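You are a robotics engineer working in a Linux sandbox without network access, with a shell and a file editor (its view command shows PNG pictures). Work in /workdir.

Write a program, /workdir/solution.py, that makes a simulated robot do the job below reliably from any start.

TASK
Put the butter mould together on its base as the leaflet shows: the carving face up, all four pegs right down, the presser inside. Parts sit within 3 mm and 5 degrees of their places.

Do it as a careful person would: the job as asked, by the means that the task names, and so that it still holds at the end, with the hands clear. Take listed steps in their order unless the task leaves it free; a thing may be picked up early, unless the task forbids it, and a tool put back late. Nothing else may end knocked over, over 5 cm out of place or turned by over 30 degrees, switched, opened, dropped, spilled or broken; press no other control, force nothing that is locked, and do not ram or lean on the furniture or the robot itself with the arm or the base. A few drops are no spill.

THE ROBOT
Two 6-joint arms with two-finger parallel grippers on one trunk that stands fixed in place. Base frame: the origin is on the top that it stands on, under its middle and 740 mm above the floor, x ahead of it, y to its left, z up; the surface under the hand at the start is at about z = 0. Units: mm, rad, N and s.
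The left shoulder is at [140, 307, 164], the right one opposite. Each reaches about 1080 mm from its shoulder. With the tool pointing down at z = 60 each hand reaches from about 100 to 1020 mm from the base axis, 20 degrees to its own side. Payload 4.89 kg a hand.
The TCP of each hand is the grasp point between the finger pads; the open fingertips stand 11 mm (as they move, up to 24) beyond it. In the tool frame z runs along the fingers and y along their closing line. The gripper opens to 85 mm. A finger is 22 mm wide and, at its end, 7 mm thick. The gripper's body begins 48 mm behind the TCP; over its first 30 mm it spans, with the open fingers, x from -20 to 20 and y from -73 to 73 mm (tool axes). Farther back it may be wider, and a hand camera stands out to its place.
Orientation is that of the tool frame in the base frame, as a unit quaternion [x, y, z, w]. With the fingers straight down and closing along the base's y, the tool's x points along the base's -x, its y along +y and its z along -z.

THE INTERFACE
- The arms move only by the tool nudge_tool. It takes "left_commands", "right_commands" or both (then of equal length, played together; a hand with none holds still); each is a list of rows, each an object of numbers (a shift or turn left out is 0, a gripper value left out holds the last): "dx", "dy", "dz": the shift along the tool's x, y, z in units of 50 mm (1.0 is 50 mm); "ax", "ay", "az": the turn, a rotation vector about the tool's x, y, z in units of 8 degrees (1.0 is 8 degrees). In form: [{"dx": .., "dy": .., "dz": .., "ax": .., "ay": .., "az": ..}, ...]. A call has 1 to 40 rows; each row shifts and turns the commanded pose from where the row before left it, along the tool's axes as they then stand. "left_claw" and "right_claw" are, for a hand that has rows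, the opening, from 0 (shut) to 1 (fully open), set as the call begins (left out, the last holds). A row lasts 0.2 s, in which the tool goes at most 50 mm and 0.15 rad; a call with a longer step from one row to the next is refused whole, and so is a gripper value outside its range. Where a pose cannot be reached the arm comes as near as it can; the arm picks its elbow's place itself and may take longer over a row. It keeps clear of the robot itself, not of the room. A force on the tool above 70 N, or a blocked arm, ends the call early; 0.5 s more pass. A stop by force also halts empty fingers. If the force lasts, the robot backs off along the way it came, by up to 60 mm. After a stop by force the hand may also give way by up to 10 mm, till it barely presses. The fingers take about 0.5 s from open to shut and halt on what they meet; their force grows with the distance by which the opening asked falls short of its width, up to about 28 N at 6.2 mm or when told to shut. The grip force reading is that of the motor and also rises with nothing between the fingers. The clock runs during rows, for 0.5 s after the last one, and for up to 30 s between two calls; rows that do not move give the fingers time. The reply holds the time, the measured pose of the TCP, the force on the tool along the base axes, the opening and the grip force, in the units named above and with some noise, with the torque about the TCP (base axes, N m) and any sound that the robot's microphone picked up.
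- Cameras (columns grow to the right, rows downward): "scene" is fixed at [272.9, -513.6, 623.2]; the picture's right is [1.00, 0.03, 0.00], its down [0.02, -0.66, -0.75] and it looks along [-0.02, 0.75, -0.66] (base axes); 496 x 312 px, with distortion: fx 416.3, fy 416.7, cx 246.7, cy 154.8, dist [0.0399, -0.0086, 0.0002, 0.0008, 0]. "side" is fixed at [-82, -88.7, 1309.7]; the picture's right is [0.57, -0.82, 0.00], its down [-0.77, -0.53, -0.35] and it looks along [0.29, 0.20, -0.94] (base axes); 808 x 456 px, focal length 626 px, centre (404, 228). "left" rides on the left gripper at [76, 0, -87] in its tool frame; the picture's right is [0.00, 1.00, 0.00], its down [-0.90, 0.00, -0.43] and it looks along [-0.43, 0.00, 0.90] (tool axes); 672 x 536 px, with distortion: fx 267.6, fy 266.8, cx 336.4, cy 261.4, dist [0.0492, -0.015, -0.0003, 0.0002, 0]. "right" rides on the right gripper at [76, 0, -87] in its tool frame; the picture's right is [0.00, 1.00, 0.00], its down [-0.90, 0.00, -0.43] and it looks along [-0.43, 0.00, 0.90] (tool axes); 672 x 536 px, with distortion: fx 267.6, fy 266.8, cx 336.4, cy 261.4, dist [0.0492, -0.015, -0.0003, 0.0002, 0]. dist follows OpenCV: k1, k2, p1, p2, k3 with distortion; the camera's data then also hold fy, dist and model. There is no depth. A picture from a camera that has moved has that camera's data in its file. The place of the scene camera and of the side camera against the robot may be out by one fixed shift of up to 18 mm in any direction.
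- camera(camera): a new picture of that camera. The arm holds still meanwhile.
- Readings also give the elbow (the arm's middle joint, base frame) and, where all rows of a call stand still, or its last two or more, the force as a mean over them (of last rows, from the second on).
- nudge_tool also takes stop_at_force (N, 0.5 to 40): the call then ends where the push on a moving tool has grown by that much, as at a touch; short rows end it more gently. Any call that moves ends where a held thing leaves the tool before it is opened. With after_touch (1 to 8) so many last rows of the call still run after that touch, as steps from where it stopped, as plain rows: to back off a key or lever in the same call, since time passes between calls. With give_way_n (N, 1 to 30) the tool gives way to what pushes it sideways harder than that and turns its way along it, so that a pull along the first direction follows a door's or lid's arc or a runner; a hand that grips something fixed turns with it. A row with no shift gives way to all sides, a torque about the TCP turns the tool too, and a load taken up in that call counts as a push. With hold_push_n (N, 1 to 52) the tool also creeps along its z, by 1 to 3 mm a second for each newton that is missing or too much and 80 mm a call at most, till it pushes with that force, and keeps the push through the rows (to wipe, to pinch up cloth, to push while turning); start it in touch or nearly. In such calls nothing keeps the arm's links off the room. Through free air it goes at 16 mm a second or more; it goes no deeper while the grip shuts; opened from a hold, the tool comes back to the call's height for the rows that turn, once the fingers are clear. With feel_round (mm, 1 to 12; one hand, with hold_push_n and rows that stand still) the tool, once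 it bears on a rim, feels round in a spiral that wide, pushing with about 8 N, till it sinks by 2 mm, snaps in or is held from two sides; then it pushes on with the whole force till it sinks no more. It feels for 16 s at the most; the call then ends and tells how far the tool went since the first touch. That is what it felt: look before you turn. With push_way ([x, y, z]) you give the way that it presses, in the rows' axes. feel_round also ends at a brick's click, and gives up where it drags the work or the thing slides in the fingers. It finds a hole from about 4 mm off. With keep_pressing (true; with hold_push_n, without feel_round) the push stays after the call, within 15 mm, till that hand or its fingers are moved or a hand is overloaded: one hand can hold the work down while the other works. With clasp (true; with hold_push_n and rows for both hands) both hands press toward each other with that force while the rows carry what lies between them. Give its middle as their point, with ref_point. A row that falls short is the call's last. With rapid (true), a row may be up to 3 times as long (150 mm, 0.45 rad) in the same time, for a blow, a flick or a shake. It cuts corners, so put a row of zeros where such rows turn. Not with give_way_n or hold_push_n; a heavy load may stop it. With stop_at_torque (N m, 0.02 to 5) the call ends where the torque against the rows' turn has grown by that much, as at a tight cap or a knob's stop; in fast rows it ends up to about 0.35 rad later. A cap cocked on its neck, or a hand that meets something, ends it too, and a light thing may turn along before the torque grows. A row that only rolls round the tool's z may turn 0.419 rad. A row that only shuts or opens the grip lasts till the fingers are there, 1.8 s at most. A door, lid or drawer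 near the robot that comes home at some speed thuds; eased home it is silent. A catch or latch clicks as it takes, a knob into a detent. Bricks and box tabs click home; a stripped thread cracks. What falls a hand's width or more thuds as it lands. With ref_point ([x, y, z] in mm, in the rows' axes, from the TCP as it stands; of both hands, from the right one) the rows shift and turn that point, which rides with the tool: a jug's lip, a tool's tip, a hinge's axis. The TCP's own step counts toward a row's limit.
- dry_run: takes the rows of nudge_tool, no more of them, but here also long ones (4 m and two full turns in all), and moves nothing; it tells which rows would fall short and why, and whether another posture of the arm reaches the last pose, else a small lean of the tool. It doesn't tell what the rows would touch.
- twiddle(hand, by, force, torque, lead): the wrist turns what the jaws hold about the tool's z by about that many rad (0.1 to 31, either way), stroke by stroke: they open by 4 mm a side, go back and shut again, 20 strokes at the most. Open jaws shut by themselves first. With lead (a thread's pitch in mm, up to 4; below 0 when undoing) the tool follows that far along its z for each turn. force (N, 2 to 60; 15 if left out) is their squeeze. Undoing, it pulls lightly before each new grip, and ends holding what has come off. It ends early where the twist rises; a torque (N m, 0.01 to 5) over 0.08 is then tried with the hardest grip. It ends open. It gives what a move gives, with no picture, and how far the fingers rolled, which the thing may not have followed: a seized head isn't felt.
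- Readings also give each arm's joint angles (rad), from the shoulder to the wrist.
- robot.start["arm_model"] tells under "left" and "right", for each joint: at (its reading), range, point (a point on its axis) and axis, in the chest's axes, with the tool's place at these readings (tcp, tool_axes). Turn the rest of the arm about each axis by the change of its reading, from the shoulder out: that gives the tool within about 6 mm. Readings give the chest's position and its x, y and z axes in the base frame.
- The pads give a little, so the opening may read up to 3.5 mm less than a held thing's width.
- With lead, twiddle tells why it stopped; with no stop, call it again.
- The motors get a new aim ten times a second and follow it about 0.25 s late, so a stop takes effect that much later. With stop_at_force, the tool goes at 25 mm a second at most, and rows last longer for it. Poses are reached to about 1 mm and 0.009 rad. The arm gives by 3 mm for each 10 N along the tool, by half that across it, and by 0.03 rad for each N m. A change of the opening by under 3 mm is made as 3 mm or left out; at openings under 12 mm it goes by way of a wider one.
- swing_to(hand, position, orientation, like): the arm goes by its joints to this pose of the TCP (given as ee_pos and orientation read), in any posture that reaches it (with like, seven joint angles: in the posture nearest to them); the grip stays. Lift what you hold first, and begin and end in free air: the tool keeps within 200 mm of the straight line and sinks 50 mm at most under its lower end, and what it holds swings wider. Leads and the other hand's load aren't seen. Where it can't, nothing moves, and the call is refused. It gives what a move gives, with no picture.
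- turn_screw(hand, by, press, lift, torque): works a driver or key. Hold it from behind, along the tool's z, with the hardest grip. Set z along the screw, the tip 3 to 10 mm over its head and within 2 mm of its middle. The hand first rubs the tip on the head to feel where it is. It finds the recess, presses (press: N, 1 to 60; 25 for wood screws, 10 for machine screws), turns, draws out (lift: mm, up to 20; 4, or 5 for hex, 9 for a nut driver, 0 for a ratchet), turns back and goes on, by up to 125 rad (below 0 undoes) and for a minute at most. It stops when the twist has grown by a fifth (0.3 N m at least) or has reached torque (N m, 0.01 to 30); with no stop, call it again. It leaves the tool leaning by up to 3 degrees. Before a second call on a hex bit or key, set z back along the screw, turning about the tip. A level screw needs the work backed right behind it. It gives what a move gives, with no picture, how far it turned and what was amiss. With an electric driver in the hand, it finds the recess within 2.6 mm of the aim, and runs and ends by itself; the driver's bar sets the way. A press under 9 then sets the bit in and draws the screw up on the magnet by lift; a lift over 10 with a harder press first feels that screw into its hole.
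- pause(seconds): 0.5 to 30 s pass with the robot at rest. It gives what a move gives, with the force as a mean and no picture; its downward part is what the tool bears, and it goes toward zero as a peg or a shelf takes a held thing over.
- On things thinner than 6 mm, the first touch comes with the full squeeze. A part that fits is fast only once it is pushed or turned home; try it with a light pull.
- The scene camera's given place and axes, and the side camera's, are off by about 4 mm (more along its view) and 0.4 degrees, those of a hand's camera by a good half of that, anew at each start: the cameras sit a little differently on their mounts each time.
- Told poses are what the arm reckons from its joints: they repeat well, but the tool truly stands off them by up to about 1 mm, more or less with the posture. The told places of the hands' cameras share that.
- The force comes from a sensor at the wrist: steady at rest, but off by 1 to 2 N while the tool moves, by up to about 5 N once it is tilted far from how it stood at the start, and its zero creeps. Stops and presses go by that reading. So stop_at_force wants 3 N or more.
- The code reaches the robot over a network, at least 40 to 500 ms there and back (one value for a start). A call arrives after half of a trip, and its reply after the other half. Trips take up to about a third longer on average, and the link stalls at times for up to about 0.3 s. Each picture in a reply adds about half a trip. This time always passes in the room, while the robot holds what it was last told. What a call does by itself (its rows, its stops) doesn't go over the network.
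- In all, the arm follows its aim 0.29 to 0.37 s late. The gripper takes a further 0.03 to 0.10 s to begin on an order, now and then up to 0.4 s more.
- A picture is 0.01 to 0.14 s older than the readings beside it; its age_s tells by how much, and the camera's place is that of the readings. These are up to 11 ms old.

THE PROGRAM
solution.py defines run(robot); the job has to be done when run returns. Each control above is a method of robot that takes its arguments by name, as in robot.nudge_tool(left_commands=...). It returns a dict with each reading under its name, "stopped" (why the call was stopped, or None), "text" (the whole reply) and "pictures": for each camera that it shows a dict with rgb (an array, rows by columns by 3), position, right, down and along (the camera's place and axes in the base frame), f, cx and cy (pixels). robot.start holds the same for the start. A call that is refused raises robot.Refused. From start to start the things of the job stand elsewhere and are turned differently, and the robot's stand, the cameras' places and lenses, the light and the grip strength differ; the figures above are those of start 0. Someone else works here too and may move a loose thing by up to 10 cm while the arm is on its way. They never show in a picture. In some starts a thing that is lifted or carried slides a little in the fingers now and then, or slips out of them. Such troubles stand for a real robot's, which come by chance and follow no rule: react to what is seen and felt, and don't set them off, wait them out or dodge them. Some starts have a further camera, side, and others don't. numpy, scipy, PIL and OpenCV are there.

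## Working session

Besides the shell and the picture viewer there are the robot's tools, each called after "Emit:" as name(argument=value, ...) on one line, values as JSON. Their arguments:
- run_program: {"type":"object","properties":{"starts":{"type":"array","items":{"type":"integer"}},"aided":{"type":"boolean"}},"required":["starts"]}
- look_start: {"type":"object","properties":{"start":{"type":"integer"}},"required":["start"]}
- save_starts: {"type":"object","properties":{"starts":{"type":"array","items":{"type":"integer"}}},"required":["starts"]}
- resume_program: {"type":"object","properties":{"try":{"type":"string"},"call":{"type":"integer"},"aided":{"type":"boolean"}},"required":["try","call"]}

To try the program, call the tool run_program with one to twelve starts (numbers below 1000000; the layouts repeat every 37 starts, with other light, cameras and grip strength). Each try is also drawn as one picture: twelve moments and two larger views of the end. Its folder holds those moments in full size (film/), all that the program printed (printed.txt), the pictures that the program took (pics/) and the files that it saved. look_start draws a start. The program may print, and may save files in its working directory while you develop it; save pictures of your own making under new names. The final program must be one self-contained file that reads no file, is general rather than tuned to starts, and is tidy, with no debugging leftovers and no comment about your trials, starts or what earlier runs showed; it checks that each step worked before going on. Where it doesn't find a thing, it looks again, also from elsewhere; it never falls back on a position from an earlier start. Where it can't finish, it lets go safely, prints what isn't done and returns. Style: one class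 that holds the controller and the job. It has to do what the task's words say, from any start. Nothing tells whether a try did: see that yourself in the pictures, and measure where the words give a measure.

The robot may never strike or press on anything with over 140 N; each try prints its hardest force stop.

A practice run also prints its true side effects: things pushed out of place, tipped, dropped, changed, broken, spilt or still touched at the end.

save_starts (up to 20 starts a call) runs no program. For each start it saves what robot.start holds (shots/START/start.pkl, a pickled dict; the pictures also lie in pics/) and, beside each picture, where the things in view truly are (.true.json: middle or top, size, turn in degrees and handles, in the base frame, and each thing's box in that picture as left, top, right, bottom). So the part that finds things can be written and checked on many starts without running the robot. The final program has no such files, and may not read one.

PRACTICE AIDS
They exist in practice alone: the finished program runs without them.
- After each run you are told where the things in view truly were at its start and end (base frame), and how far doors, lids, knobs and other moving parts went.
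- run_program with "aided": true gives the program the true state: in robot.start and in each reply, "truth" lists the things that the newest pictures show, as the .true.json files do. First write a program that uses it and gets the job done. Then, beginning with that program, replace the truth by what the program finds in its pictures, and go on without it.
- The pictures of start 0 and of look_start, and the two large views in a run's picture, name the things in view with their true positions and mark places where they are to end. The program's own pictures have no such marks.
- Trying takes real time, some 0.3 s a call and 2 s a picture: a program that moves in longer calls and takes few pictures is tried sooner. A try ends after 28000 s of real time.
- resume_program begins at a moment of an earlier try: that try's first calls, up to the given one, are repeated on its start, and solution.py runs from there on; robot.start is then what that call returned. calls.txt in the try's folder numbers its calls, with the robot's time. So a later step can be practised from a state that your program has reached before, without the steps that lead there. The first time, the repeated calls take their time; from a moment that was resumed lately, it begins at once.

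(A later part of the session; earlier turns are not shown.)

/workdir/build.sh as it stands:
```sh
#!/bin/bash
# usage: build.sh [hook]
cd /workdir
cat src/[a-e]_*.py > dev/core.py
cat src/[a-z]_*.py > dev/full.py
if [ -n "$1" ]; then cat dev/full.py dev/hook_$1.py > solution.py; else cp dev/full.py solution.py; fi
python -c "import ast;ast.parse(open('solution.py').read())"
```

```bash
cd /workdir && cat src/e_zgrasps.py src/f_motion.py
```

```text
# ---------------------------------------------------------------------------------------------
# Choosing grasps

CRUISE_HEIGHT = 120.0
FINGER_ROOM, HANDOVER_ROOM = 10.0, 16.0
STAND_OFF, HANDOVER_STAND_OFF = 36.0, 140.0
STEEPEST = np.radians(55)
HAND_GAP = 14.0


@functools.cache
def grasps(kind):
    """The ways to hold a part, each with its tool pose in the part's frame, its width and a cost."""
    shape, found = KINDS[kind], []
    for rank, faces in enumerate(shape.pinches):
        balls = hand_balls(faces.width)
        for slide, closing, pitch, depth in itertools.product(
                faces.slides, faces.closing, np.radians(np.arange(-180, 180, 15)), faces.depths):
            tool = backed(flat_pose(slide, 0, faces.height) @ closing @ tool_down(0, 0, 0, 0, pitch),
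                          tip_reach(faces.width) - depth)
            if (box_distance(carry(tool, balls[:, :3]), shape.boxes) - balls[:, 3]).min() > -0.5:
                cost = 12 * rank + abs(slide) / 5 + 2.5 * (6 - depth)
                # The hand's camera has to see both ends of a part to tell how it lies in the fingers.
                ends = carry(inv(tool), grid(np.ptp(shape.edges[:, 0]) / 2 * np.array(SIGNS), [0], [faces.height]))
                cost += 5 * (ends[:, 0].min() < -65) + 8 * (ends[:, 0].min() < -75 or ends[:, 0].max() > 100)
                found.append(Record(tool=tool, width=faces.width, cost=cost))
    return found


def reach_path(tool):
    """The empty hand's poses from a grasp back along the fingers, then up to cruising height."""
    clear = backed(tool, STAND_OFF)
    rise = max(0, CRUISE_HEIGHT - bottom(placed(clear, hand_balls(40))))
    return [tool, backed(tool, STAND_OFF / 2), clear, raised(clear, rise / 2), raised(clear, rise)]


def lift_path(kind, pose, grasp):
    """The loaded hand's poses up to cruising height, round the bracket if the part is under that."""
    balls = np.vstack([part_balls(kind, pose), placed(pose @ grasp.tool, hand_balls(grasp.width))])
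    shadow = carry(pose, KINDS[kind].edges[:, :3]) * [1, 1, 0] + BRACKET[0][2, 3] * UP
    shifts = sorted(grid((0, 15, 30, 45), (0, 15, -15, 30, -30, 45, -45), [0]), key=norm)
    shift = next((shift for shift in shifts if box_distance(shadow + shift, [BRACKET]).min() > 6), shifts[0])
    tool, heights = pose @ grasp.tool, np.linspace(20, max(20, CRUISE_HEIGHT - bottom(balls)), 5)
    return [tool, raised(tool, 20)] + [flat_pose(*shift[:2], height) @ tool for height in heights]


def parks(hand, boxes):
    """The postures in which an arm can wait out of the way."""
    return (park for park in PARKS if room_gap(hand, park, hand_balls(FULL_OPENING), boxes)[0] > 15)


def tightness(hand, tools, grasp, kind, boxes):
    """A cost for how tight these tool poses are with the other arm parked; infinite if they can't be had."""
    joints = np.array([solve_arm(hand, tool) for tool in tools])
    if np.isnan(joints).any():
        return np.inf
    balls = np.vstack([hand_balls(grasp.width + FINGER_ROOM), hand_balls(grasp.width)[:3]])
    room = room_gap(hand, joints, balls, boxes)[0].min()
    if room < 0.5:
        return np.inf
    balls = np.vstack([balls, part_balls(kind, inv(grasp.tool))])
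    body = -np.inf
    for park in parks(OTHER[hand], boxes):
        body = max(body, body_gap(hand, joints, park, balls).min())
        if body > 20:
            break
    return np.inf if body < 0 else max(0, 5 - room) * 2 + max(0, 20 - body) / 2


def awkwardness(hand, kind, pose, grasp, boxes):
    """The cost of taking or leaving a part at this pose with this grasp."""
    balls = placed(pose @ grasp.tool, hand_balls(grasp.width + FINGER_ROOM))
    if (box_distance(balls[:, :3], boxes) - balls[:, 3]).min() < 0.5:
        return np.inf
    return tightness(hand, reach_path(pose @ grasp.tool) + lift_path(kind, pose, grasp)[1:], grasp, kind, boxes)


def effort(start, goal):
    return np.abs(goal - start) @ JOINT_LEVER / 1500


def best_leave(hand, kind, grasp, start, targets, boxes, limit=np.inf):
    """The cheapest pose, of those that look like one of the targets, at which to leave a held part."""
    poses = [target @ turn for target in targets for turn in alike(kind) if tilt(target @ grasp.tool) < STEEPEST]
    costs = [20 * tilt(pose @ grasp.tool) + effort(start, solve_arm(hand, pose @ grasp.tool)) for pose in poses]
    best = None
    for index in np.argsort(costs)[:16]:
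        if costs[index] + 1 < limit:
            cost = costs[index] + awkwardness(hand, kind, poses[index], grasp, boxes)
            if cost < limit:
                best, limit = Record(cost=cost, pose=poses[index]), cost
    return best


def best_take(kind, pose, joints, boxes, sequel):
    """The cheapest hand and grasp for taking a part at this pose, or None.

    sequel(hand, grasp, joints at the grasp, highest cost) plans what is to be done with it then."""
    options = [(grasp.cost + 20 * tilt(pose @ grasp.tool), grasp) for grasp in grasps(kind)
               if tilt(pose @ grasp.tool) < STEEPEST]
    best, limit = None, np.inf
    for (cost, grasp), hand in itertools.product(sorted(options, key=lambda option: option[0]), HANDS):
        if cost + 5 > limit:
            break
        start = solve_arm(hand, pose @ grasp.tool)
        cost += effort(joints[hand], start) + awkwardness(hand, kind, pose, grasp, boxes)
        rest = sequel(hand, grasp, start, limit - cost) if cost < limit else None
        if rest:
            best, limit = Record(hand=hand, grasp=grasp), cost + rest.cost
    return best


def meeting(giver, kind, held, grasp, spots, boxes):
    """A pose of a part at which both hands, leaning toward each other, can hold it; or None."""
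    taker = OTHER[giver]
    up, across = -(held.tool + grasp.tool)[:3, 2], (grasp.tool - held.tool)[:3, 2] * MIRROR[taker][1]
    turn = Rotation.align_vectors([UP, (0, 1, 0)], [up, across])[0].as_rotvec()
    for spot, yaw in itertools.product(spots, np.radians((0, 30, -30, 60, -60, 90, -90))):
        pose = flat_pose(*spot, CRUISE_HEIGHT + 15, yaw) @ resting(kind, turn)
        near, far = ([solve_arm(hand, backed(pose @ hold.tool, distance))
                      for hand, hold in ((giver, held), (taker, grasp))] for distance in (0, HANDOVER_STAND_OFF))
        if np.isnan([near, far]).any():
            continue
        arms = [arm_body(hand, joints)[1][:, :HAND_LINKS[1]] for hand, joints in zip((giver, taker), near)]
        radii = LINK_RADII[:HAND_LINKS[1]]
        if capsule_gap(arms[0], radii, arms[1][0], radii) > 40 and all(
                body_gap(hand, far[i], near[1 - i], hand_balls(hold.width)) > 0
                and tightness(hand, [pose @ hold.tool], hold, kind, boxes) < 8
                for i, (hand, hold) in enumerate(((giver, held), (taker, grasp)))):
            return pose
    return None


def best_handover(giver, kind, held, spots, boxes, limit=np.inf):
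    """The most upright grasp with which the other hand can take a held part over, and where; or None."""
    own = placed(held.tool, hand_balls(held.width + HANDOVER_ROOM))
    steepest = max(tilt(held.tool) - 0.5, 0.8)
    options = [(grasp.cost + 40 * tilt(grasp.tool), grasp) for grasp in grasps(kind)
               if tilt(grasp.tool) < steepest and -0.3 < held.tool[:3, 2] @ grasp.tool[:3, 2] < 0.55]
    for cost, grasp in sorted((option for option in options if option[0] < limit), key=lambda option: option[0]):
        other = placed(grasp.tool, hand_balls(grasp.width + HANDOVER_ROOM))
        if (norm(own[:, None, :3] - other[:, :3], axis=2) - own[:, 3:] - other[:, 3]).min() > HAND_GAP:
            pose = meeting(giver, kind, held, grasp, spots, boxes)
            if pose is not None:
                return Record(cost=cost, grasp=grasp, pose=pose)
    return None


# ---------------------------------------------------------------------------------------------
# The controller and the job

THINGS = ["base", "peg block", "presser", "plate"] + 2 * ["side board"] + 2 * ["end board"] + 4 * ["peg"]
ORDER = ["plate", "end board", "side board", "peg", "presser"]
TABLE, BACK_WALL, UNSEEN = box(2000, 2000, (-50, 0)), box((690, 900), 2000, 2000), box((440, 900), 2000, (0, 275))
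# Views of the whole table for the right hand: x, y, z, yaw and pitch in degrees
TOUR = [(340, -380, 350, 90, 0), (330, -100, 350, 90, 10), (480, -150, 350, 170, -15),
        (230, -120, 350, 20, 0), (330, -330, 350, 0, 10), (200, -60, 380, 150, 5)]
# A part goes in with one corner first, which is then slid against the rim before the rest follows.
# Its waypoints: x and y toward that corner, height above the seat, pitch and roll in degrees.
ENTRIES = {
    "plate": [(-1.5, -1.5, 11, 1.9, 3.5), (-1.5, -1.5, 5.6, 1.9, 3.5), (1, 1, 5.6, 1.9, 3.5), (0.6, 0.6, 1.5, 0, 0)],
    "end board": [(-1.5, -1.8, 14, 0, 0), (-1.5, -1.8, 7, 0, 0), (-1.5, 0.3, 7, 0, 0), (-1.5, 0.3, 4.5, 3, 0),
                  (1.2, 0.3, 4.5, 3, 0), (0.7, 0.3, 1.5, 0, 0)],
    "side board": [(-1.5, -1.8, 35, 3, 0), (-1.5, -1.8, 27.5, 3, 0), (1.2, -1.8, 27.5, 3, 0), (0.6, -1.8, 22, 0, 0),
                   (0, -1.8, 8, 0, 0), (0, 0.3, 8, 0, 0), (0, 0.3, 1.5, 0, 0)],
    "peg": [(0, 0, 68, 0, 0), (0, 0, 43, 0, 0), (0, 0, 15, 0, 0)],
    "presser": [(-1.5, -1.5, 53, 1.9, 3.5), (-1.5, -1.5, 46.6, 1.9, 3.5), (1, 1, 46.6, 1.9, 3.5),
                (0.6, 0.6, 42, 0, 0), (0, 0, 36, 0, 0)],
}
HOME = (0, 0, -3.5, 0, 0)
RETRY_SHIFTS = [(0, 0), (0, 0), (0.5, 0.4), (-0.5, -0.4), (-0.5, 0.4), (0.5, -0.4), (0, 0),
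                (1, 0), (-1, 0), (0, 1), (0, -1), (0, 0)]
# Spreads, about the tool's axes, of a part that stayed put in the fingers and of one that slid
HELD, SLID = np.array([1, 0.3, 0.3, 0.005, 0.03, 0.005]), np.array([3, 0.3, 3, 0.005, 0.06, 0.005])
SLIDES = [make_pose((x, 0, z), (0, turn, 0)) for x, z, turn in (
    (0, 0, 0), (0, 3.5, 0), (0, 7, 0), (0, 11, 0), (5, 0, 0), (-5, 0, 0), (5, 5, 0), (-5, 5, 0),
    (0, 0, 0.08), (0, 0, -0.08), (0, 0, 0.18), (0, 0, -0.18))]
SEEN, SURE = 0.6, 0.78
MOST_STEPS, MOST_TROUBLES = 120, 24


class MouldBuilder:
    def __init__(self, robot):
        self.robot = robot
        self.state = robot.start
        self.aim = {hand: self.tool(hand) for hand in HANDS}
        self.mount = {hand: CAMERA_MOUNT.copy() for hand in HANDS}
        self.camera_bias = {
            hand: robot.start["pictures"][hand]["position"] - (self.tool(hand) @ CAMERA_MOUNT)[:3, 3]
            for hand in HANDS}
        self.calibrated = False
        self.load = {hand: None for hand in HANDS}
        # A thing's pose is None while it is missing; its seat is its pose on the base once it is in place.
        self.things = [Record(kind=kind, pose=None, seat=None) for kind in THINGS]
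        self.base, self.block = self.things[:2]
        self.leaflet = None
        links = arm_body("left", self.joints("left"))[1][0]
        self.wall = max(NEAREST_WALL, (links[:, :, 1].max(1) + LINK_RADII).max() + 20)
        self.focus = None
        self.reviews = 0

    # Readings

    def tool(self, hand):
        turn = Rotation.from_quat(self.state[hand + "_orientation"]).as_rotvec()
        return make_pose(self.state[hand + "_ee_pos"], turn)

    def joints(self, hand):
        return np.delete(self.state[hand + "_joint angles"], 2)

    def opening(self, hand):
        return float(np.clip(self.state[hand + "_width"], 0, FULL_OPENING))

    def balls(self, hand):
        """The hand as it is now, with what it holds, in the tool frame."""
        load = self.load[hand]
        own = hand_balls(self.opening(hand))
        return own if load is None else np.vstack([own, part_balls(load.kind, load.grip)])

    def standing(self, *left_out):
        """The things whose places are known and that no hand holds."""
        return [thing for thing in self.things
                if thing.pose is not None and not any(thing is other for other in (*left_out, *self.load.values()))]

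    def obstacles(self, *left_out):
        room = [TABLE, BACK_WALL, BRACKET, box(2000, (self.wall, 2000), 2000)]
        return room + solid_of(self.standing(*left_out)) + (solid_of([self.leaflet]) if self.leaflet else [UNSEEN])

    def look(self, hand):
        picture = self.robot.camera(camera=hand)["pictures"][hand]
        axes = Rotation.from_matrix(np.c_[picture["right"], picture["down"], picture["along"]])
        told = make_pose(picture["position"] - self.camera_bias[hand], axes.as_rotvec())
        tool = told @ inv(CAMERA_MOUNT)
        return prepare(Record(
            hand=hand, tool=tool, camera=tool @ self.mount[hand], rgb=np.asarray(picture["rgb"]),
            focal=np.array([picture["f"], picture.get("fy", picture["f"])]),
            centre=np.array([picture["cx"], picture["cy"]]) - 0.5, dist=picture.get("dist", np.zeros(5)),
            opening=self.opening(hand), joints={h: self.joints(h) for h in HANDS}))

    # Moving

    def lead(self, hand, poses, opening=None, **options):
        """Leads the tool through the poses, a row for each; tells whether it got to the last."""
        if opening is not None:
            options[hand + "_claw"] = float(np.clip(opening / FULL_OPENING, 0, 1))
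        for first in range(0, len(poses), 40):
            start, batch = self.aim[hand], poses[first:first + 40]
            self.state = self.robot.nudge_tool(**{hand + "_commands": rows_along(start, batch)}, **options)
            reached, stopped = self.tool(hand), self.state["stopped"] or ""
            length, angle = gap_between(batch[-1], reached)
            arrived = not stopped and length < 8 and angle < 0.04
            self.aim[hand] = batch[-1] if arrived else reached
            if "on the row's line" in stopped:
                passed = [pose for a, b in zip([start, *batch], batch) for pose in straight(a, b, 0.2)]
                self.aim[hand] = min(passed, key=lambda pose: norm((pose - reached)[:3, 3]))
            self.check_loads()
            if not arrived:
                return False
        return True

    def check_loads(self):
        for hand, part in self.load.items():
            if part is not None and self.opening(hand) < max(2.5, part.grasp.width - 6):
                self.focus = self.tool(hand)[:3, 3]
                self.load[hand] = part.pose = None
                raise RuntimeError(f"the {part.kind} slipped out of the {hand} hand")

    def glide(self, hand, poses):
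        """Moves through free air, rests, and checks the reckoned aim against the readings."""
        if not self.lead(hand, poses + 2 * poses[-1:]):
            raise RuntimeError(f"the {hand} arm was stopped on its way")
        strayed = gap_between(self.aim[hand], self.tool(hand))[0] > 2.5
        self.aim[hand] = blend(self.aim[hand], self.tool(hand), 1.0 if strayed else 0.15)

    def go(self, hand, *goals, step=20.0):
        self.glide(hand, [pose for a, b in zip([self.aim[hand], *goals], goals) for pose in straight(a, b, step)])

    def grope(self, hand, goal, step, force=5.0):
        """A slow, straight move that ends at a touch; tells whether the way was free."""
        return self.lead(hand, straight(self.aim[hand], goal, step), stop_at_force=force)

    def set_fingers(self, hand, opening):
        self.lead(hand, [self.aim[hand]] * 4, opening)

    def rise(self, hand):
        lacking = CRUISE_HEIGHT - bottom(placed(self.aim[hand], self.balls(hand)))
        if lacking > 2:
            self.go(hand, raised(self.aim[hand], lacking), step=15)

    def follow(self, hand, way):
        """Moves along joint waypoints in rows that are as long as is allowed."""
        poses = [self.aim[hand]]
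        for a, b in zip(way, way[1:]):
            joints = joint_line(a, b, 10.0)
            tools, kept = arm_body(hand, joints)[0], 0
            for i in range(1, len(tools)):
                length, angle = gap_between(poses[-1], tools[i])
                if length > 36 or angle > 0.1 or np.abs(joints[i] - joints[kept]).max() > 0.12 or i == len(tools) - 1:
                    poses += straight(poses[-1], tools[i], 49)
                    kept = i
            poses.append(poses[-1])
        self.glide(hand, poses[1:])

    def way_to(self, hand, goal, other_joints):
        """A way for the arm that stays at cruising height and clear of everything."""
        balls, boxes = self.balls(hand), self.obstacles()

        def spare(joints):
            gap, lowest = room_gap(hand, joints, balls, boxes)
            return np.min([body_gap(hand, joints, other_joints, balls), gap - 15, lowest - CRUISE_HEIGHT + 5], axis=0)

        return find_way(self.joints(hand), goal, spare)

    def park(self, hand):
        ways = (self.way_to(hand, joints, self.joints(OTHER[hand])) for joints in parks(hand, self.obstacles()))
        way = next(filter(None, ways), None)
        if way:
            self.follow(hand, way)

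    def travel(self, hand, path):
        """Brings the tool to the last pose of a path; tells whether there was a way.
        The other arm, if it is empty, first makes room for the whole path."""
        other, balls, boxes = OTHER[hand], self.balls(hand), self.obstacles()
        needed = np.array([solve_arm(hand, pose) for pose in path])
        if np.isnan(needed).any() or room_gap(hand, needed[-1], balls, boxes)[0] < 0:
            return False
        for index, rest in enumerate([self.joints(other), *([] if self.load[other] else parks(other, boxes))]):
            if body_gap(hand, needed, rest, balls).min() >= -2:
                aside = self.way_to(other, rest, self.joints(hand)) if index else []
                way = None if aside is None else self.way_to(hand, needed[-1], rest)
                if way:
                    if aside:
                        self.follow(other, aside)
                    self.follow(hand, way)
                    return True
        return False

    def go_to(self, hand, path):
        if not self.travel(hand, path):
            raise RuntimeError(f"the {hand} arm finds no way")
```

```bash
cd /workdir && cat src/g_seeing.py src/h_job.py
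```

```text
    # Finding and measuring

    def seated(self):
        return [thing for thing in self.things if thing.seat is not None]

    def free_seats(self, kind, *left_out):
        """The places on the base that still wait for a part of this kind."""
        taken = [part.pose for part in self.standing(*left_out) if part.kind == kind and part.seat is not None]
        places = [self.base.pose @ seat for seat in seats(kind)] if kind in ORDER else []
        return [place for place in places if all(gap_between(place, pose)[0] > 15 for pose in taken)]

    def note_seat(self, part):
        """Decides by its measured pose whether a part sits in one of its places; a pegged one can't have left."""
        pegs = [peg for peg in self.seated() if peg.kind == "peg" and part.kind in ORDER[:3] and part.seat is not None]
        pegged = any(gap_between(peg.pose, part.pose)[0] < 80 for peg in pegs)
        part.seat = None
        for place in self.free_seats(part.kind, part):
            beside, above, lean = misfit(part.kind, place, part.pose)
            if pegged or beside < 3 and above < KINDS[part.kind].slack + 1 and lean < 0.07:
                part.seat = inv(self.base.pose) @ part.pose

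    def move_base(self, pose):
        self.base.pose = pose
        for part in self.seated():
            part.pose = pose @ part.seat

    def refit(self, views, thing):
        """Fits a thing where it is thought to be, and a little farther along its length."""
        others, spreads = self.standing(thing), STANDING if thing.seat is None else SEATED
        fit = fit_thing(views, thing.kind, thing.pose, others, spreads=spreads)
        if thing.kind == "peg":
            shifts = [] if thing.seat is None else [(0, 0, 5), (0, 0, 10)]
        else:
            shifts = [] if fit.agreement > 0.7 else [(0, 0, 0), (10, 0, 0), (-10, 0, 0)]
        return better_fit(fit, [fit_thing(views, thing.kind, thing.pose @ make_pose(shift), others,
                                          spreads=spreads, reaches=COARSE) for shift in shifts])

    def measure(self, view, thing):
        """Updates a thing's pose from a picture, which has to show it where it was expected."""
        self.focus = middle(thing)
        fit = self.refit([view], thing)
        if fit.agreement < 0.45 or gap_between(fit.pose, thing.pose)[0] > 8:
            raise RuntimeError(f"the {thing.kind} isn't where it was")
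        thing.pose = fit.pose
        self.move_base(self.base.pose)

    def check_neighbours(self, view, part):
        for thing in self.standing(part):
            if thing.seat is None and thing.kind != "peg" and gap_between(thing.pose, part.pose)[0] < 220:
                fit = fit_thing([view], thing.kind, thing.pose, self.standing(thing))
                if fit.count > 60 and fit.agreement < 0.3:
                    self.focus = middle(thing)
                    raise RuntimeError(f"the {thing.kind} isn't where it was")

    def measure_load(self, hand):
        """Takes a picture, updates from it how the part lies in the fingers, and gives the rest of the picture."""
        part, view = self.load[hand], self.look(hand)
        pads = view.tool @ make_pose((0, 0, 12))

        def fit_from(slide, spreads, reaches):
            return fit_thing([view], part.kind, pads @ slide @ inv(pads) @ view.tool @ part.grip, self.standing(),
                             spreads=spreads, reaches=reaches, pivot=pads)

        fit = better_fit(fit_from(np.eye(4), HELD, NARROW), [fit_from(slide, SLID, COARSE) for slide in SLIDES])
        if fit.agreement > 0.45:
            part.grip = inv(view.tool) @ fit.pose
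        part.pose = view.tool @ part.grip
        for pose, half in solid_of([part]):
            blank(view, view.free, carry(pose, half * grid(SIGNS, SIGNS, SIGNS)))
        return view

    def viewers(self):
        """The hands that can go and look: one that holds something has to stay over the table, so it goes itself."""
        return [hand for hand in HANDS if self.load[hand]] or HANDS

    def look_about(self, hand):
        return self.measure_load(hand) if self.load[hand] else self.look(hand)

    def tour(self):
        """Pictures of the whole table."""
        views = []
        for hand in self.viewers():
            if not self.load[hand]:
                self.set_fingers(hand, FULL_OPENING)
            self.park(OTHER[hand])
            side = MIRROR[hand][1]
            for x, y, z, yaw, pitch in TOUR:
                self.travel(hand, [tool_down(x, side * y, z, side * np.radians(yaw), np.radians(pitch))])
                views.append(self.look_about(hand))
        return views

    def look_round(self, place):
        """Pictures of a place from all sides, other ones each time, with the fingers beside it."""
        views = []
        for yaw in np.arange(6) * np.pi / 3 + 0.4 * self.reviews % 1:
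            hands = sorted(self.viewers(), key=lambda hand: norm(self.tool(hand)[:3, 3] - place))
            for height, hand in itertools.product((210, 330), hands):
                if self.travel(hand, [flat_pose(*place[:2], 0, yaw) @ tool_down(20, 0.7 * height, height)]):
                    views.append(self.look_about(hand))
                    break
        return views

    def confirm(self, views, thing):
        """Updates a thing from the pictures; false if they ought to show it there and don't."""
        if thing.pose is None:
            return False
        fit = self.refit(views, thing)
        if fit.count > 100 and fit.agreement > SEEN:
            thing.pose = fit.pose
            self.note_seat(thing)
        return fit.count <= 100 or fit.agreement > (0.4 if thing.seat is not None or thing.kind == "peg" else SEEN)

    def find_base(self, views, wood):
        if not self.confirm(views, self.base):
            pose, earlier = likely_poses(wood, "base", np.eye(4), 1)[0][1], self.base.pose
            if earlier is not None:
                pose = min((pose @ turn for turn in alike("base")), key=lambda pose: gap_between(pose, earlier)[1])
            riders = [Record(kind=part.kind, pose=pose @ part.seat) for part in self.seated()]
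            fit = fit_thing(views, "base", pose, riders, reaches=COARSE, mounts=None if self.calibrated else self.mount)
            if fit.agreement < 0.5:
                raise RuntimeError("the base isn't in sight")
            self.base.pose = fit.pose
        self.move_base(self.base.pose)

    def guesses(self, wood, kind):
        """Sets of scored poses in which a thing may be, the likelier ones first, each with their spreads."""
        in_block = [self.block.pose @ hole for hole in BLOCK_HOLES] if kind == "peg" and self.block.pose is not None else []
        others = [thing.pose for thing in self.standing() if thing.kind == kind]
        yield [(0.8, pose) for pose in in_block if all(gap_between(pose, p)[0] > 10 for p in others)], STANDING
        stances = [resting(kind, (np.radians(roll), 0, 0)) for roll in KINDS[kind].rolls]
        for stance in stances:
            yield likely_poses(wood, kind, stance, 4), STANDING
        yield [(0.8, pose) for pose in self.free_seats(kind)], SEATED

    def search(self, views, wood, kind):
        """The best fit for a missing thing of this kind."""
        best = Record(agreement=0, merit=-np.inf, pose=None)
        for poses, spreads in self.guesses(wood, kind):
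            for score, pose in poses:
                fit = fit_thing(views, kind, pose, self.standing(), spreads=spreads)
                fit.merit = fit.agreement + score / 2
                best = max(best, fit, key=lambda fit: fit.merit)
            if best.agreement > (0.5 if kind == "peg" else SURE):
                break
        if kind == "plate" and abs(best.pose[2, 2]) > 0.5:
            turned = best.pose @ flat_pose(0, 0, KINDS[kind].height) @ make_pose(turn=(np.pi, 0, 0))
            face_down, face_up = sorted((best.pose, turned), key=lambda pose: pose[2, 2])
            carving = fit_thing(views, "carving", face_up, self.standing(), spreads=SEATED / 10, reaches=NARROW)
            best.pose = face_up if carving.agreement > 0.35 else face_down
        return best

    def take_stock(self, views):
        """Checks the known things against the pictures and searches for the missing ones.
        Gives the likeliest place of one that isn't found, else None."""
        wood, hint = wood_map(views, self.leaflet), None
        self.find_base(views, wood)
        for thing in self.standing(self.base):
            if not self.confirm(views, thing):
                thing.pose = None
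        erase(wood, self.standing())
        for thing in [thing for thing in self.things if thing.pose is None]:
            fit = self.search(views, wood, thing.kind)
            if fit.agreement > (0.5 if thing.kind == "peg" else SEEN):
                thing.pose = fit.pose
                self.note_seat(thing)
                erase(wood, [thing])
            elif thing.seat is not None:
                thing.pose = self.base.pose @ thing.seat
            else:
                hint = middle(fit)
        return hint

    def survey(self):
        if self.leaflet is None:
            for hand in HANDS:
                self.go(hand, raised(self.aim[hand], max(5, TOUR[0][2] - self.aim[hand][2, 3])), step=40)
        views = self.tour()
        if self.leaflet is None or self.viewers() == HANDS:
            self.leaflet, self.wall = find_leaflet(views), max(self.wall, find_wall(views))
        hint = self.take_stock(views)
        if not self.calibrated:
            for thing, fit in zip(self.standing(), fit_things(views, self.standing(), [], mounts=self.mount)):
                thing.pose = fit.pose
            self.calibrated = True
        return hint

    def review(self):
        """Gets the hands clear and looks, near the focus and over the whole table, till all things are found."""
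        self.clear_hands()
        for _ in range(4):
            place, self.focus = self.focus, None
            self.reviews += 1
            views = [] if place is None else self.look_round(place)
            if len(views) < 3:
                self.focus = self.survey()
            else:
                self.take_stock(views)
            if all(thing.pose is not None for thing in self.things):
                return

    # Handling parts

    def clear_hands(self):
        """Frees an empty hand from whatever it is at, then lifts both to cruising height."""
        for hand in HANDS:
            near_other = body_gap(hand, self.joints(hand), self.joints(OTHER[hand]), self.balls(hand)) < -10
            low = bottom(placed(self.aim[hand], self.balls(hand))) < CRUISE_HEIGHT - 5
            if not self.load[hand] and (low or near_other):
                if self.opening(hand) > 2.5:
                    self.set_fingers(hand, self.opening(hand) + 4)
                self.go(hand, backed(self.aim[hand], HANDOVER_STAND_OFF if near_other else STAND_OFF), step=10)
        for hand in HANDS:
            self.rise(hand)

    def close_on(self, hand, part, grasp):
        """Goes the last stretch to a grasp by feel and shuts the fingers on the part."""
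        goal = part.pose @ grasp.tool
        self.go(hand, backed(goal, STAND_OFF - 6))
        if not self.grope(hand, goal, 2.5):
            if gap_between(self.tool(hand), goal)[0] > 3:
                raise RuntimeError(f"the fingers met something at the {part.kind}")
            self.go(hand, backed(self.aim[hand], 1.5))
        self.set_fingers(hand, 0)
        if not -4 < self.opening(hand) - grasp.width < 2.5:
            raise RuntimeError(f"the fingers missed the {part.kind}")
        offset = inv(self.tool(hand)) @ goal
        offset[1, 3] = 0
        part.grasp, part.grip, part.seat = grasp, offset @ inv(grasp.tool), None

    def take(self, hand, part, grasp):
        self.focus = middle(part)
        self.go_to(hand, lift_path(part.kind, part.pose, grasp) + reach_path(part.pose @ grasp.tool))
        self.set_fingers(hand, grasp.width + FINGER_ROOM)
        view = self.look(hand)
        self.check_neighbours(view, part)
        self.measure(view, part)
        self.go(hand, backed(part.pose @ grasp.tool, STAND_OFF))
        self.measure(self.look(hand), part)
        self.close_on(hand, part, grasp)
        self.load[hand] = part
        self.measure_load(hand)
        self.go(hand, *lift_path(part.kind, part.pose, Record(tool=inv(part.grip), width=grasp.width))[1:])

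    def hover(self, hand, pose):
        """Carries the load to cruising height over this pose; gives the tool's way down from there."""
        part = self.load[hand]
        self.focus = pose[:3, 3]
        path = lift_path(part.kind, pose, part.grasp)
        self.go_to(hand, reach_path(path[0]) + path)
        return path[::-1]

    def let_go(self, hand):
        """Opens the fingers and backs them off; gives a picture from there."""
        part, self.load[hand] = self.load[hand], None
        part.pose = self.tool(hand) @ part.grip
        self.set_fingers(hand, part.grasp.width + 7)
        self.go(hand, backed(self.aim[hand], STAND_OFF), step=10)
        return self.look(hand)

    def sight(self, hand, seat):
        """Measures the load and the mould in one picture. Gives the pose at which the part is
        to end, and how far above that its highest corner is."""
        part, view = self.load[hand], self.measure_load(hand)
        self.measure(view, self.base)
        target = self.base.pose @ seat
        height = misfit(part.kind, target, part.pose)[1]
        if part.kind == "peg" and height > 30:
            boards = [board for board in self.seated() if board.kind == "side board"]
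            board = min(boards, key=lambda board: gap_between(board.pose, target)[0])
            fit = fit_thing([view], board.kind, board.pose, self.standing(board),
                            spreads=SEATED / [2, 2, 4, 6, 6, 3], reaches=NARROW)
            holes = carry(fit.pose if fit.agreement > 0.4 else board.pose, grid((63, -63), [0], [BOARD_HEIGHT]))
            target[:2, 3] = holes[norm(holes - target[:3, 3], axis=1).argmin(), :2]
        return target, height

    def enter(self, hand, target, height, corner, shift):
        """One try at feeding the load into its place from this height; it ends where the way down is blocked."""
        part = self.load[hand]
        points = np.array([*ENTRIES[part.kind], HOME], float)
        points = points[max(0, np.sum(points[:, 2] > height + 4) - 1):]
        for (x, y, z, pitch, roll), before in zip(points, [height, *points[:, 2]]):
            pose = make_pose((*(corner * (x, y) + shift), z), np.radians((-corner[1] * roll, corner[0] * pitch, 0)))
            if not self.grope(hand, target @ pose @ inv(part.grip), 2.5 if abs(z - before) > 10 else 1.0) and z < before:
                return

    def put(self, hand, place):
        """Seats the load in this place on the base."""
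        part, seat = self.load[hand], inv(self.base.pose) @ place
        self.hover(hand, place)
        target = self.sight(hand, seat)[0]
        self.go(hand, raised(target, ENTRIES[part.kind][0][2] + 12) @ inv(part.grip), step=15)
        inward = np.sign(inv(seat)[1, 3]) if part.kind.endswith("board") else 0
        for attempt, shift in enumerate(RETRY_SHIFTS):
            target, height = self.sight(hand, seat)
            if height < KINDS[part.kind].slack * (1 + attempt / 20):
                break
            self.enter(hand, target, height, np.array([(-1) ** attempt, inward or (-1) ** (attempt // 2)]), shift)
        else:
            raise RuntimeError(f"the {part.kind} doesn't go into its place")
        if part.kind == "end board":
            self.go(hand, self.aim[hand] @ part.grip @ flat_pose(0, -0.5 * inward, 0.3) @ inv(part.grip))
        view = self.let_go(hand)
        part.seat = seat
        self.move_base(self.base.pose)
        self.measure(view, self.base)
        fit = self.refit([view], part)
        if fit.agreement > 0.5:
            part.pose = fit.pose
            self.note_seat(part)
        if part.seat is None or fit.agreement < 0.3:
            raise RuntimeError(f"the {part.kind} isn't seen to sit right")
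        self.rise(hand)

    def set_down(self, hand, pose):
        part = self.load[hand]
        self.hover(hand, pose)
        self.measure_load(hand)
        self.go(hand, raised(pose, 15) @ inv(part.grip), step=15)
        self.grope(hand, raised(pose, -5) @ inv(part.grip), 1.0, 3.5)
        view = self.let_go(hand)
        part.pose = pose
        self.measure(view, part)
        self.rise(hand)

    def hand_over(self, giver, grasp, pose):
        part, taker = self.load[giver], OTHER[giver]
        self.focus = pose[:3, 3]
        self.go_to(giver, [pose @ part.grasp.tool])
        self.set_fingers(taker, grasp.width + HANDOVER_ROOM)
        self.go_to(taker, [backed(pose @ grasp.tool, HANDOVER_STAND_OFF)])
        self.measure_load(giver)
        width = part.grasp.width
        self.close_on(taker, part, grasp)
        self.load = {taker: part, giver: None}
        self.set_fingers(giver, width + HANDOVER_ROOM)
        self.go(giver, backed(self.aim[giver], HANDOVER_STAND_OFF), step=15)
        self.measure_load(taker)

    # The job

    def free_spots(self, part):
        """Roomy places on the table, the ones nearest to the base first."""
        spots = grid(np.arange(180, 381, 50), np.arange(-250, 301, 50), [20])
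        room = np.minimum(box_distance(spots, self.obstacles(part)[1:]), 110)
        costs = norm(spots - self.base.pose[:3, 3], axis=1) - 10 * room
        return [spots[i, :2] for i in np.argsort(costs)[:6] if room[i] > min(80, room.max() - 1)]

    def plan_move(self, part, pose, places):
        """The hand and grasp with which a part gets from this pose straight to one of the places, or None."""
        boxes = self.obstacles(part)
        return best_take(part.kind, pose, {hand: self.joints(hand) for hand in HANDS}, boxes,
                         lambda hand, grasp, start, limit: best_leave(hand, part.kind, grasp, start, places, boxes, limit))

    def plan_handover(self, part):
        boxes, spots = self.obstacles(part), self.free_spots(part)
        return best_take(part.kind, part.pose, {hand: self.joints(hand) for hand in HANDS}, boxes,
                         lambda hand, grasp, _, limit: best_handover(hand, part.kind, grasp, spots, boxes, limit))

    def relays(self, part):
        """Upright poses on the table from which a part can be taken to its place."""
        if 0 not in KINDS[part.kind].rolls:
            return []
        poses = [flat_pose(*spot, 0, yaw) for spot in self.free_spots(part) for yaw in np.arange(4) * np.pi / 4]
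        places = self.free_seats(part.kind, part)
        return list(itertools.islice((pose for pose in poses if self.plan_move(part, pose, places)), 6))

    def fetch(self, kind):
        """Picks up a part of this kind so that it can be seated, stood up elsewhere or handed over.
        A side board that already lies over its place is taken out first."""
        parts = sorted(self.standing(), key=lambda part: gap_between(part.pose, self.base.pose)[0])
        covers = [part for part in parts if part.kind == "side board" and part.pose[2, 3] > SEAT_Z - 3 and kind in ORDER[:2]]
        wanted = covers or [part for part in parts if part.kind == kind and part.seat is None]
        for part in wanted:
            plan = (self.plan_move(part, part.pose, [] if covers else self.free_seats(kind))
                    or self.plan_move(part, part.pose, self.relays(part)) or self.plan_handover(part))
            if plan:
                return self.take(plan.hand, part, plan.grasp)
        self.focus = middle(wanted[0]) if wanted else None
        raise RuntimeError(f"no {kind} can be reached" if wanted else f"no {kind} is in sight")

    def deliver(self, hand, kind):
        """Seats the load if it is next and the grasp allows it; else stands it up or hands it over."""
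        part, boxes = self.load[hand], self.obstacles()

        def leave(places):
            return best_leave(hand, part.kind, part.grasp, self.joints(hand), places, boxes)

        if part.kind == kind and (plan := leave(self.free_seats(kind))):
            self.put(hand, plan.pose)
        elif plan := leave(self.relays(part)):
            self.set_down(hand, plan.pose)
        elif part.kind == kind and (plan := best_handover(hand, kind, part.grasp, self.free_spots(part), boxes)):
            self.hand_over(hand, plan.grasp, plan.pose)
        else:
            self.lay_down(hand)

    def lay_down(self, hand):
        """Lowers the load, however it is held, till it touches the table at a free spot, and lets go of it."""
        part = self.load[hand]
        level = np.array(self.aim[hand])
        level[:2, 3] = 0
        for spot, yaw in itertools.product(self.free_spots(part), np.arange(4) * np.pi / 2):
            top = flat_pose(*spot, 0, yaw) @ level
            low = raised(top, -bottom(placed(top, self.balls(hand))))
            if self.travel(hand, [low, raised(low, CRUISE_HEIGHT)]):
                break
        self.grope(hand, raised(self.aim[hand], -bottom(placed(self.aim[hand], self.balls(hand))) - 5), 3)
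        self.let_go(hand)
        self.focus = middle(part)
        raise RuntimeError(f"the {part.kind} had to be put down")

    def undone(self):
        """The kinds of which parts aren't in their places yet, in the leaflet's order."""
        return [kind for kind in ORDER if any(part.kind == kind and part.seat is None for part in self.things)]

    def build(self):
        troubles, doubtful, inspected = 0, True, False
        for _ in range(MOST_STEPS):
            holders = [hand for hand in HANDS if self.load[hand]]
            try:
                if doubtful:
                    self.review()
                    doubtful, inspected = False, not self.undone()
                elif holders:
                    self.deliver(holders[0], self.undone()[0])
                elif self.undone():
                    self.fetch(self.undone()[0])
                elif inspected:
                    break
                else:
                    self.focus, doubtful = middle(self.base), True
            except (RuntimeError, self.robot.Refused) as trouble:
                print(trouble)
                troubles, doubtful = troubles + 1, True
                if troubles > MOST_TROUBLES:
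                    break

    def finish(self):
        """Puts down what is still held, moves the arms out of the way and reports."""
        for action, hand in itertools.product(("clear", "lay", "park"), HANDS):
            try:
                if action == "clear":
                    self.clear_hands()
                elif action == "lay" and self.load[hand]:
                    self.lay_down(hand)
                elif action == "park" and not self.load[hand]:
                    self.park(hand)
            except (RuntimeError, self.robot.Refused) as trouble:
                print(trouble)
        print("Not in place: " + ", ".join(self.undone()) if self.undone() else "The mould is put together.")


def run(robot):
    builder = MouldBuilder(robot)
    builder.build()
    builder.finish()
```

```bash
cd /workdir && ./build.sh log && cat dev/taps.sh && cat dev/sv.py
```

```text
#!/bin/bash
for d in runs/$1*; do echo -n "${d#runs/}:"; grep -E "^TAKE|SIGHT|^PRINT|^SURVEY|^ROUND|^SET_DOWN|^HAND_OVER|^LAY|^PUT" $d/log.txt | awk '{if($1=="TAKE"){printf " | %s",substr($3,1,3)} else if($1=="PUT")n=0; else if($1=="SIGHT"){n++; if(n>2){for(i=1;i<NF;i++)if($i=="h")printf " %s",$(i+1)}} else if($1=="PRINT"){$1="";printf " [%s]",$0} else printf " %s",$1}'; echo; done
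"""sv.py run v1 v2 ... [-z x0,y0,x1,y1,scale] [-n]: logged views with the fits drawn in"""
import sys; sys.path[:0]=['.','dev']
from core import *
import pickle
def load(run):
    V=pickle.load(open(f'runs/{run}/views.pkl','rb'))
    for v in V: v.rgb=cv2.imdecode(v.jpg,1)
    return V
def draw(v,crop=(0,0,672,440),k=1,marks=True,fits=None):
    prepare(v); x0,y0,x1,y1=crop
    im=cv2.resize(v.rgb[y0:y1,x0:x1,::-1],None,fx=k,fy=k,interpolation=cv2.INTER_CUBIC).copy()
    im=np.clip(im*1.25,0,255).astype(np.uint8)
    if marks:
        for (t0,f,others,o),c in zip(fits or v.fits,[(0,255,0),(255,255,0),(0,255,255),(255,0,255)]*5):
            px=visible_edges(v,f.kind,f.pose,solid_of(others))[1]
            for p in ((px-[x0,y0]+.5)*k-.5): cv2.circle(im,(int(p[0]*8),int(p[1]*8)),4*int(k>1.5)+3,c,-1,cv2.LINE_AA,3)
    cv2.putText(im,f'v{v.n}',(4,16),0,.55,(255,255,255),1)
    return im
def sheet(ims,out='a.jpg',W=1400):
    n=max(1,W//ims[0].shape[1]); n=min(n,len(ims)); ims=ims+[ims[0]*0]*(-len(ims)%n)
    cv2.imwrite(out,np.vstack([np.hstack(ims[i:i+n]) for i in range(0,len(ims),n)]),[1,88])
if __name__=='__main__':
    a=sys.argv[1:]; crop=(0,0,672,440); k=1; marks='-n' not in a
    if not marks: a.remove('-n')
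    if '-z' in a:
        i=a.index('-z'); z=[float(x) for x in a[i+1].split(',')]; crop=tuple(map(int,z[:4])); k=z[4]; del a[i:i+2]
    V=load(a[0]); sheet([draw(V[int(i)],crop,k,marks) for i in a[1:]])
```

Emit:
run_program(starts=[12], aided=true)

```text
start 12: the program ran to its end; ended at 885 s after 409 calls; force stops 0; side effects: none; picture: runs/018_start12/film.png
truly, at the start (base frame, mm): mould base middle [223.0, 104.0, 13.0], turned 165.0 degrees; carved plate middle [433.0, 260.0, 7.0], turned 83.0 degrees; end board middle [478.0, 167.0, 28.0], turned 8.0 degrees; side board middle [395.0, 428.0, 28.0], turned -79.0 degrees; end board middle [307.0, -348.0, 28.0], turned 139.0 degrees; side board middle [204.0, 398.0, 28.0], turned 102.0 degrees; corner peg middle [458.0, -1.0, 49.0], turned -78.0 degrees; corner peg middle [469.0, -50.0, 49.0], turned -78.0 degrees; corner peg middle [479.0, -99.0, 49.0], turned -78.0 degrees; corner peg middle [489.0, -148.0, 49.0], turned -78.0 degrees; butter presser middle [248.0, -110.0, 42.0], turned -21.0 degrees; leaflet middle [662.0, 43.0, 133.0], turned -89.0 degrees; buttermilk basin middle [650.0, -360.0, 43.0], turned -90.0 degrees; peg block middle [474.0, -74.0, 18.0], turned -78.0 degrees
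truly, at the end (base frame, mm): mould base middle [222.0, 104.0, 13.0], turned 165.0 degrees; carved plate middle [222.0, 104.0, 25.0], turned 165.0 degrees; end board middle [284.0, 88.0, 50.0], turned 76.0 degrees; side board middle [213.0, 66.0, 50.0], turned 165.0 degrees; end board middle [161.0, 120.0, 50.0], turned -105.0 degrees; side board middle [231.0, 141.0, 50.0], turned 165.0 degrees; corner peg middle [152.0, 83.0, 53.0], turned -88.0 degrees; corner peg middle [171.0, 156.0, 53.0], turned -70.0 degrees; corner peg middle [274.0, 51.0, 53.0], turned 164.0 degrees; corner peg middle [292.0, 125.0, 53.0], turned 170.0 degrees; butter presser middle [223.0, 102.0, 74.0], turned -15.0 degrees
the peg doesn't go into its place
The mould is put together.
```

```bash
cd /workdir && dev/taps.sh 018 && grep -n "PRINT" runs/018_start12/log.txt
```

```text
018_start12: SURVEY | pla 0.7 | end 0.5 | end 1.3 | sid 25.2 0.7 | sid 0.6 | peg 61.7 61.8 -1.9 | peg 0.8 | peg -0.4 | peg 56.2 56.0 56.1 56.1 56.0 56.0 56.0 55.9 56.0 55.9 55.8 [ the peg doesn't go into its place] ROUND -3.2 | pre 0.4 ROUND | peg HAND_OVER -0.6 ROUND [ The mould is put together.]
585:PRINT the peg doesn't go into its place
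878:PRINT The mould is put together.
```

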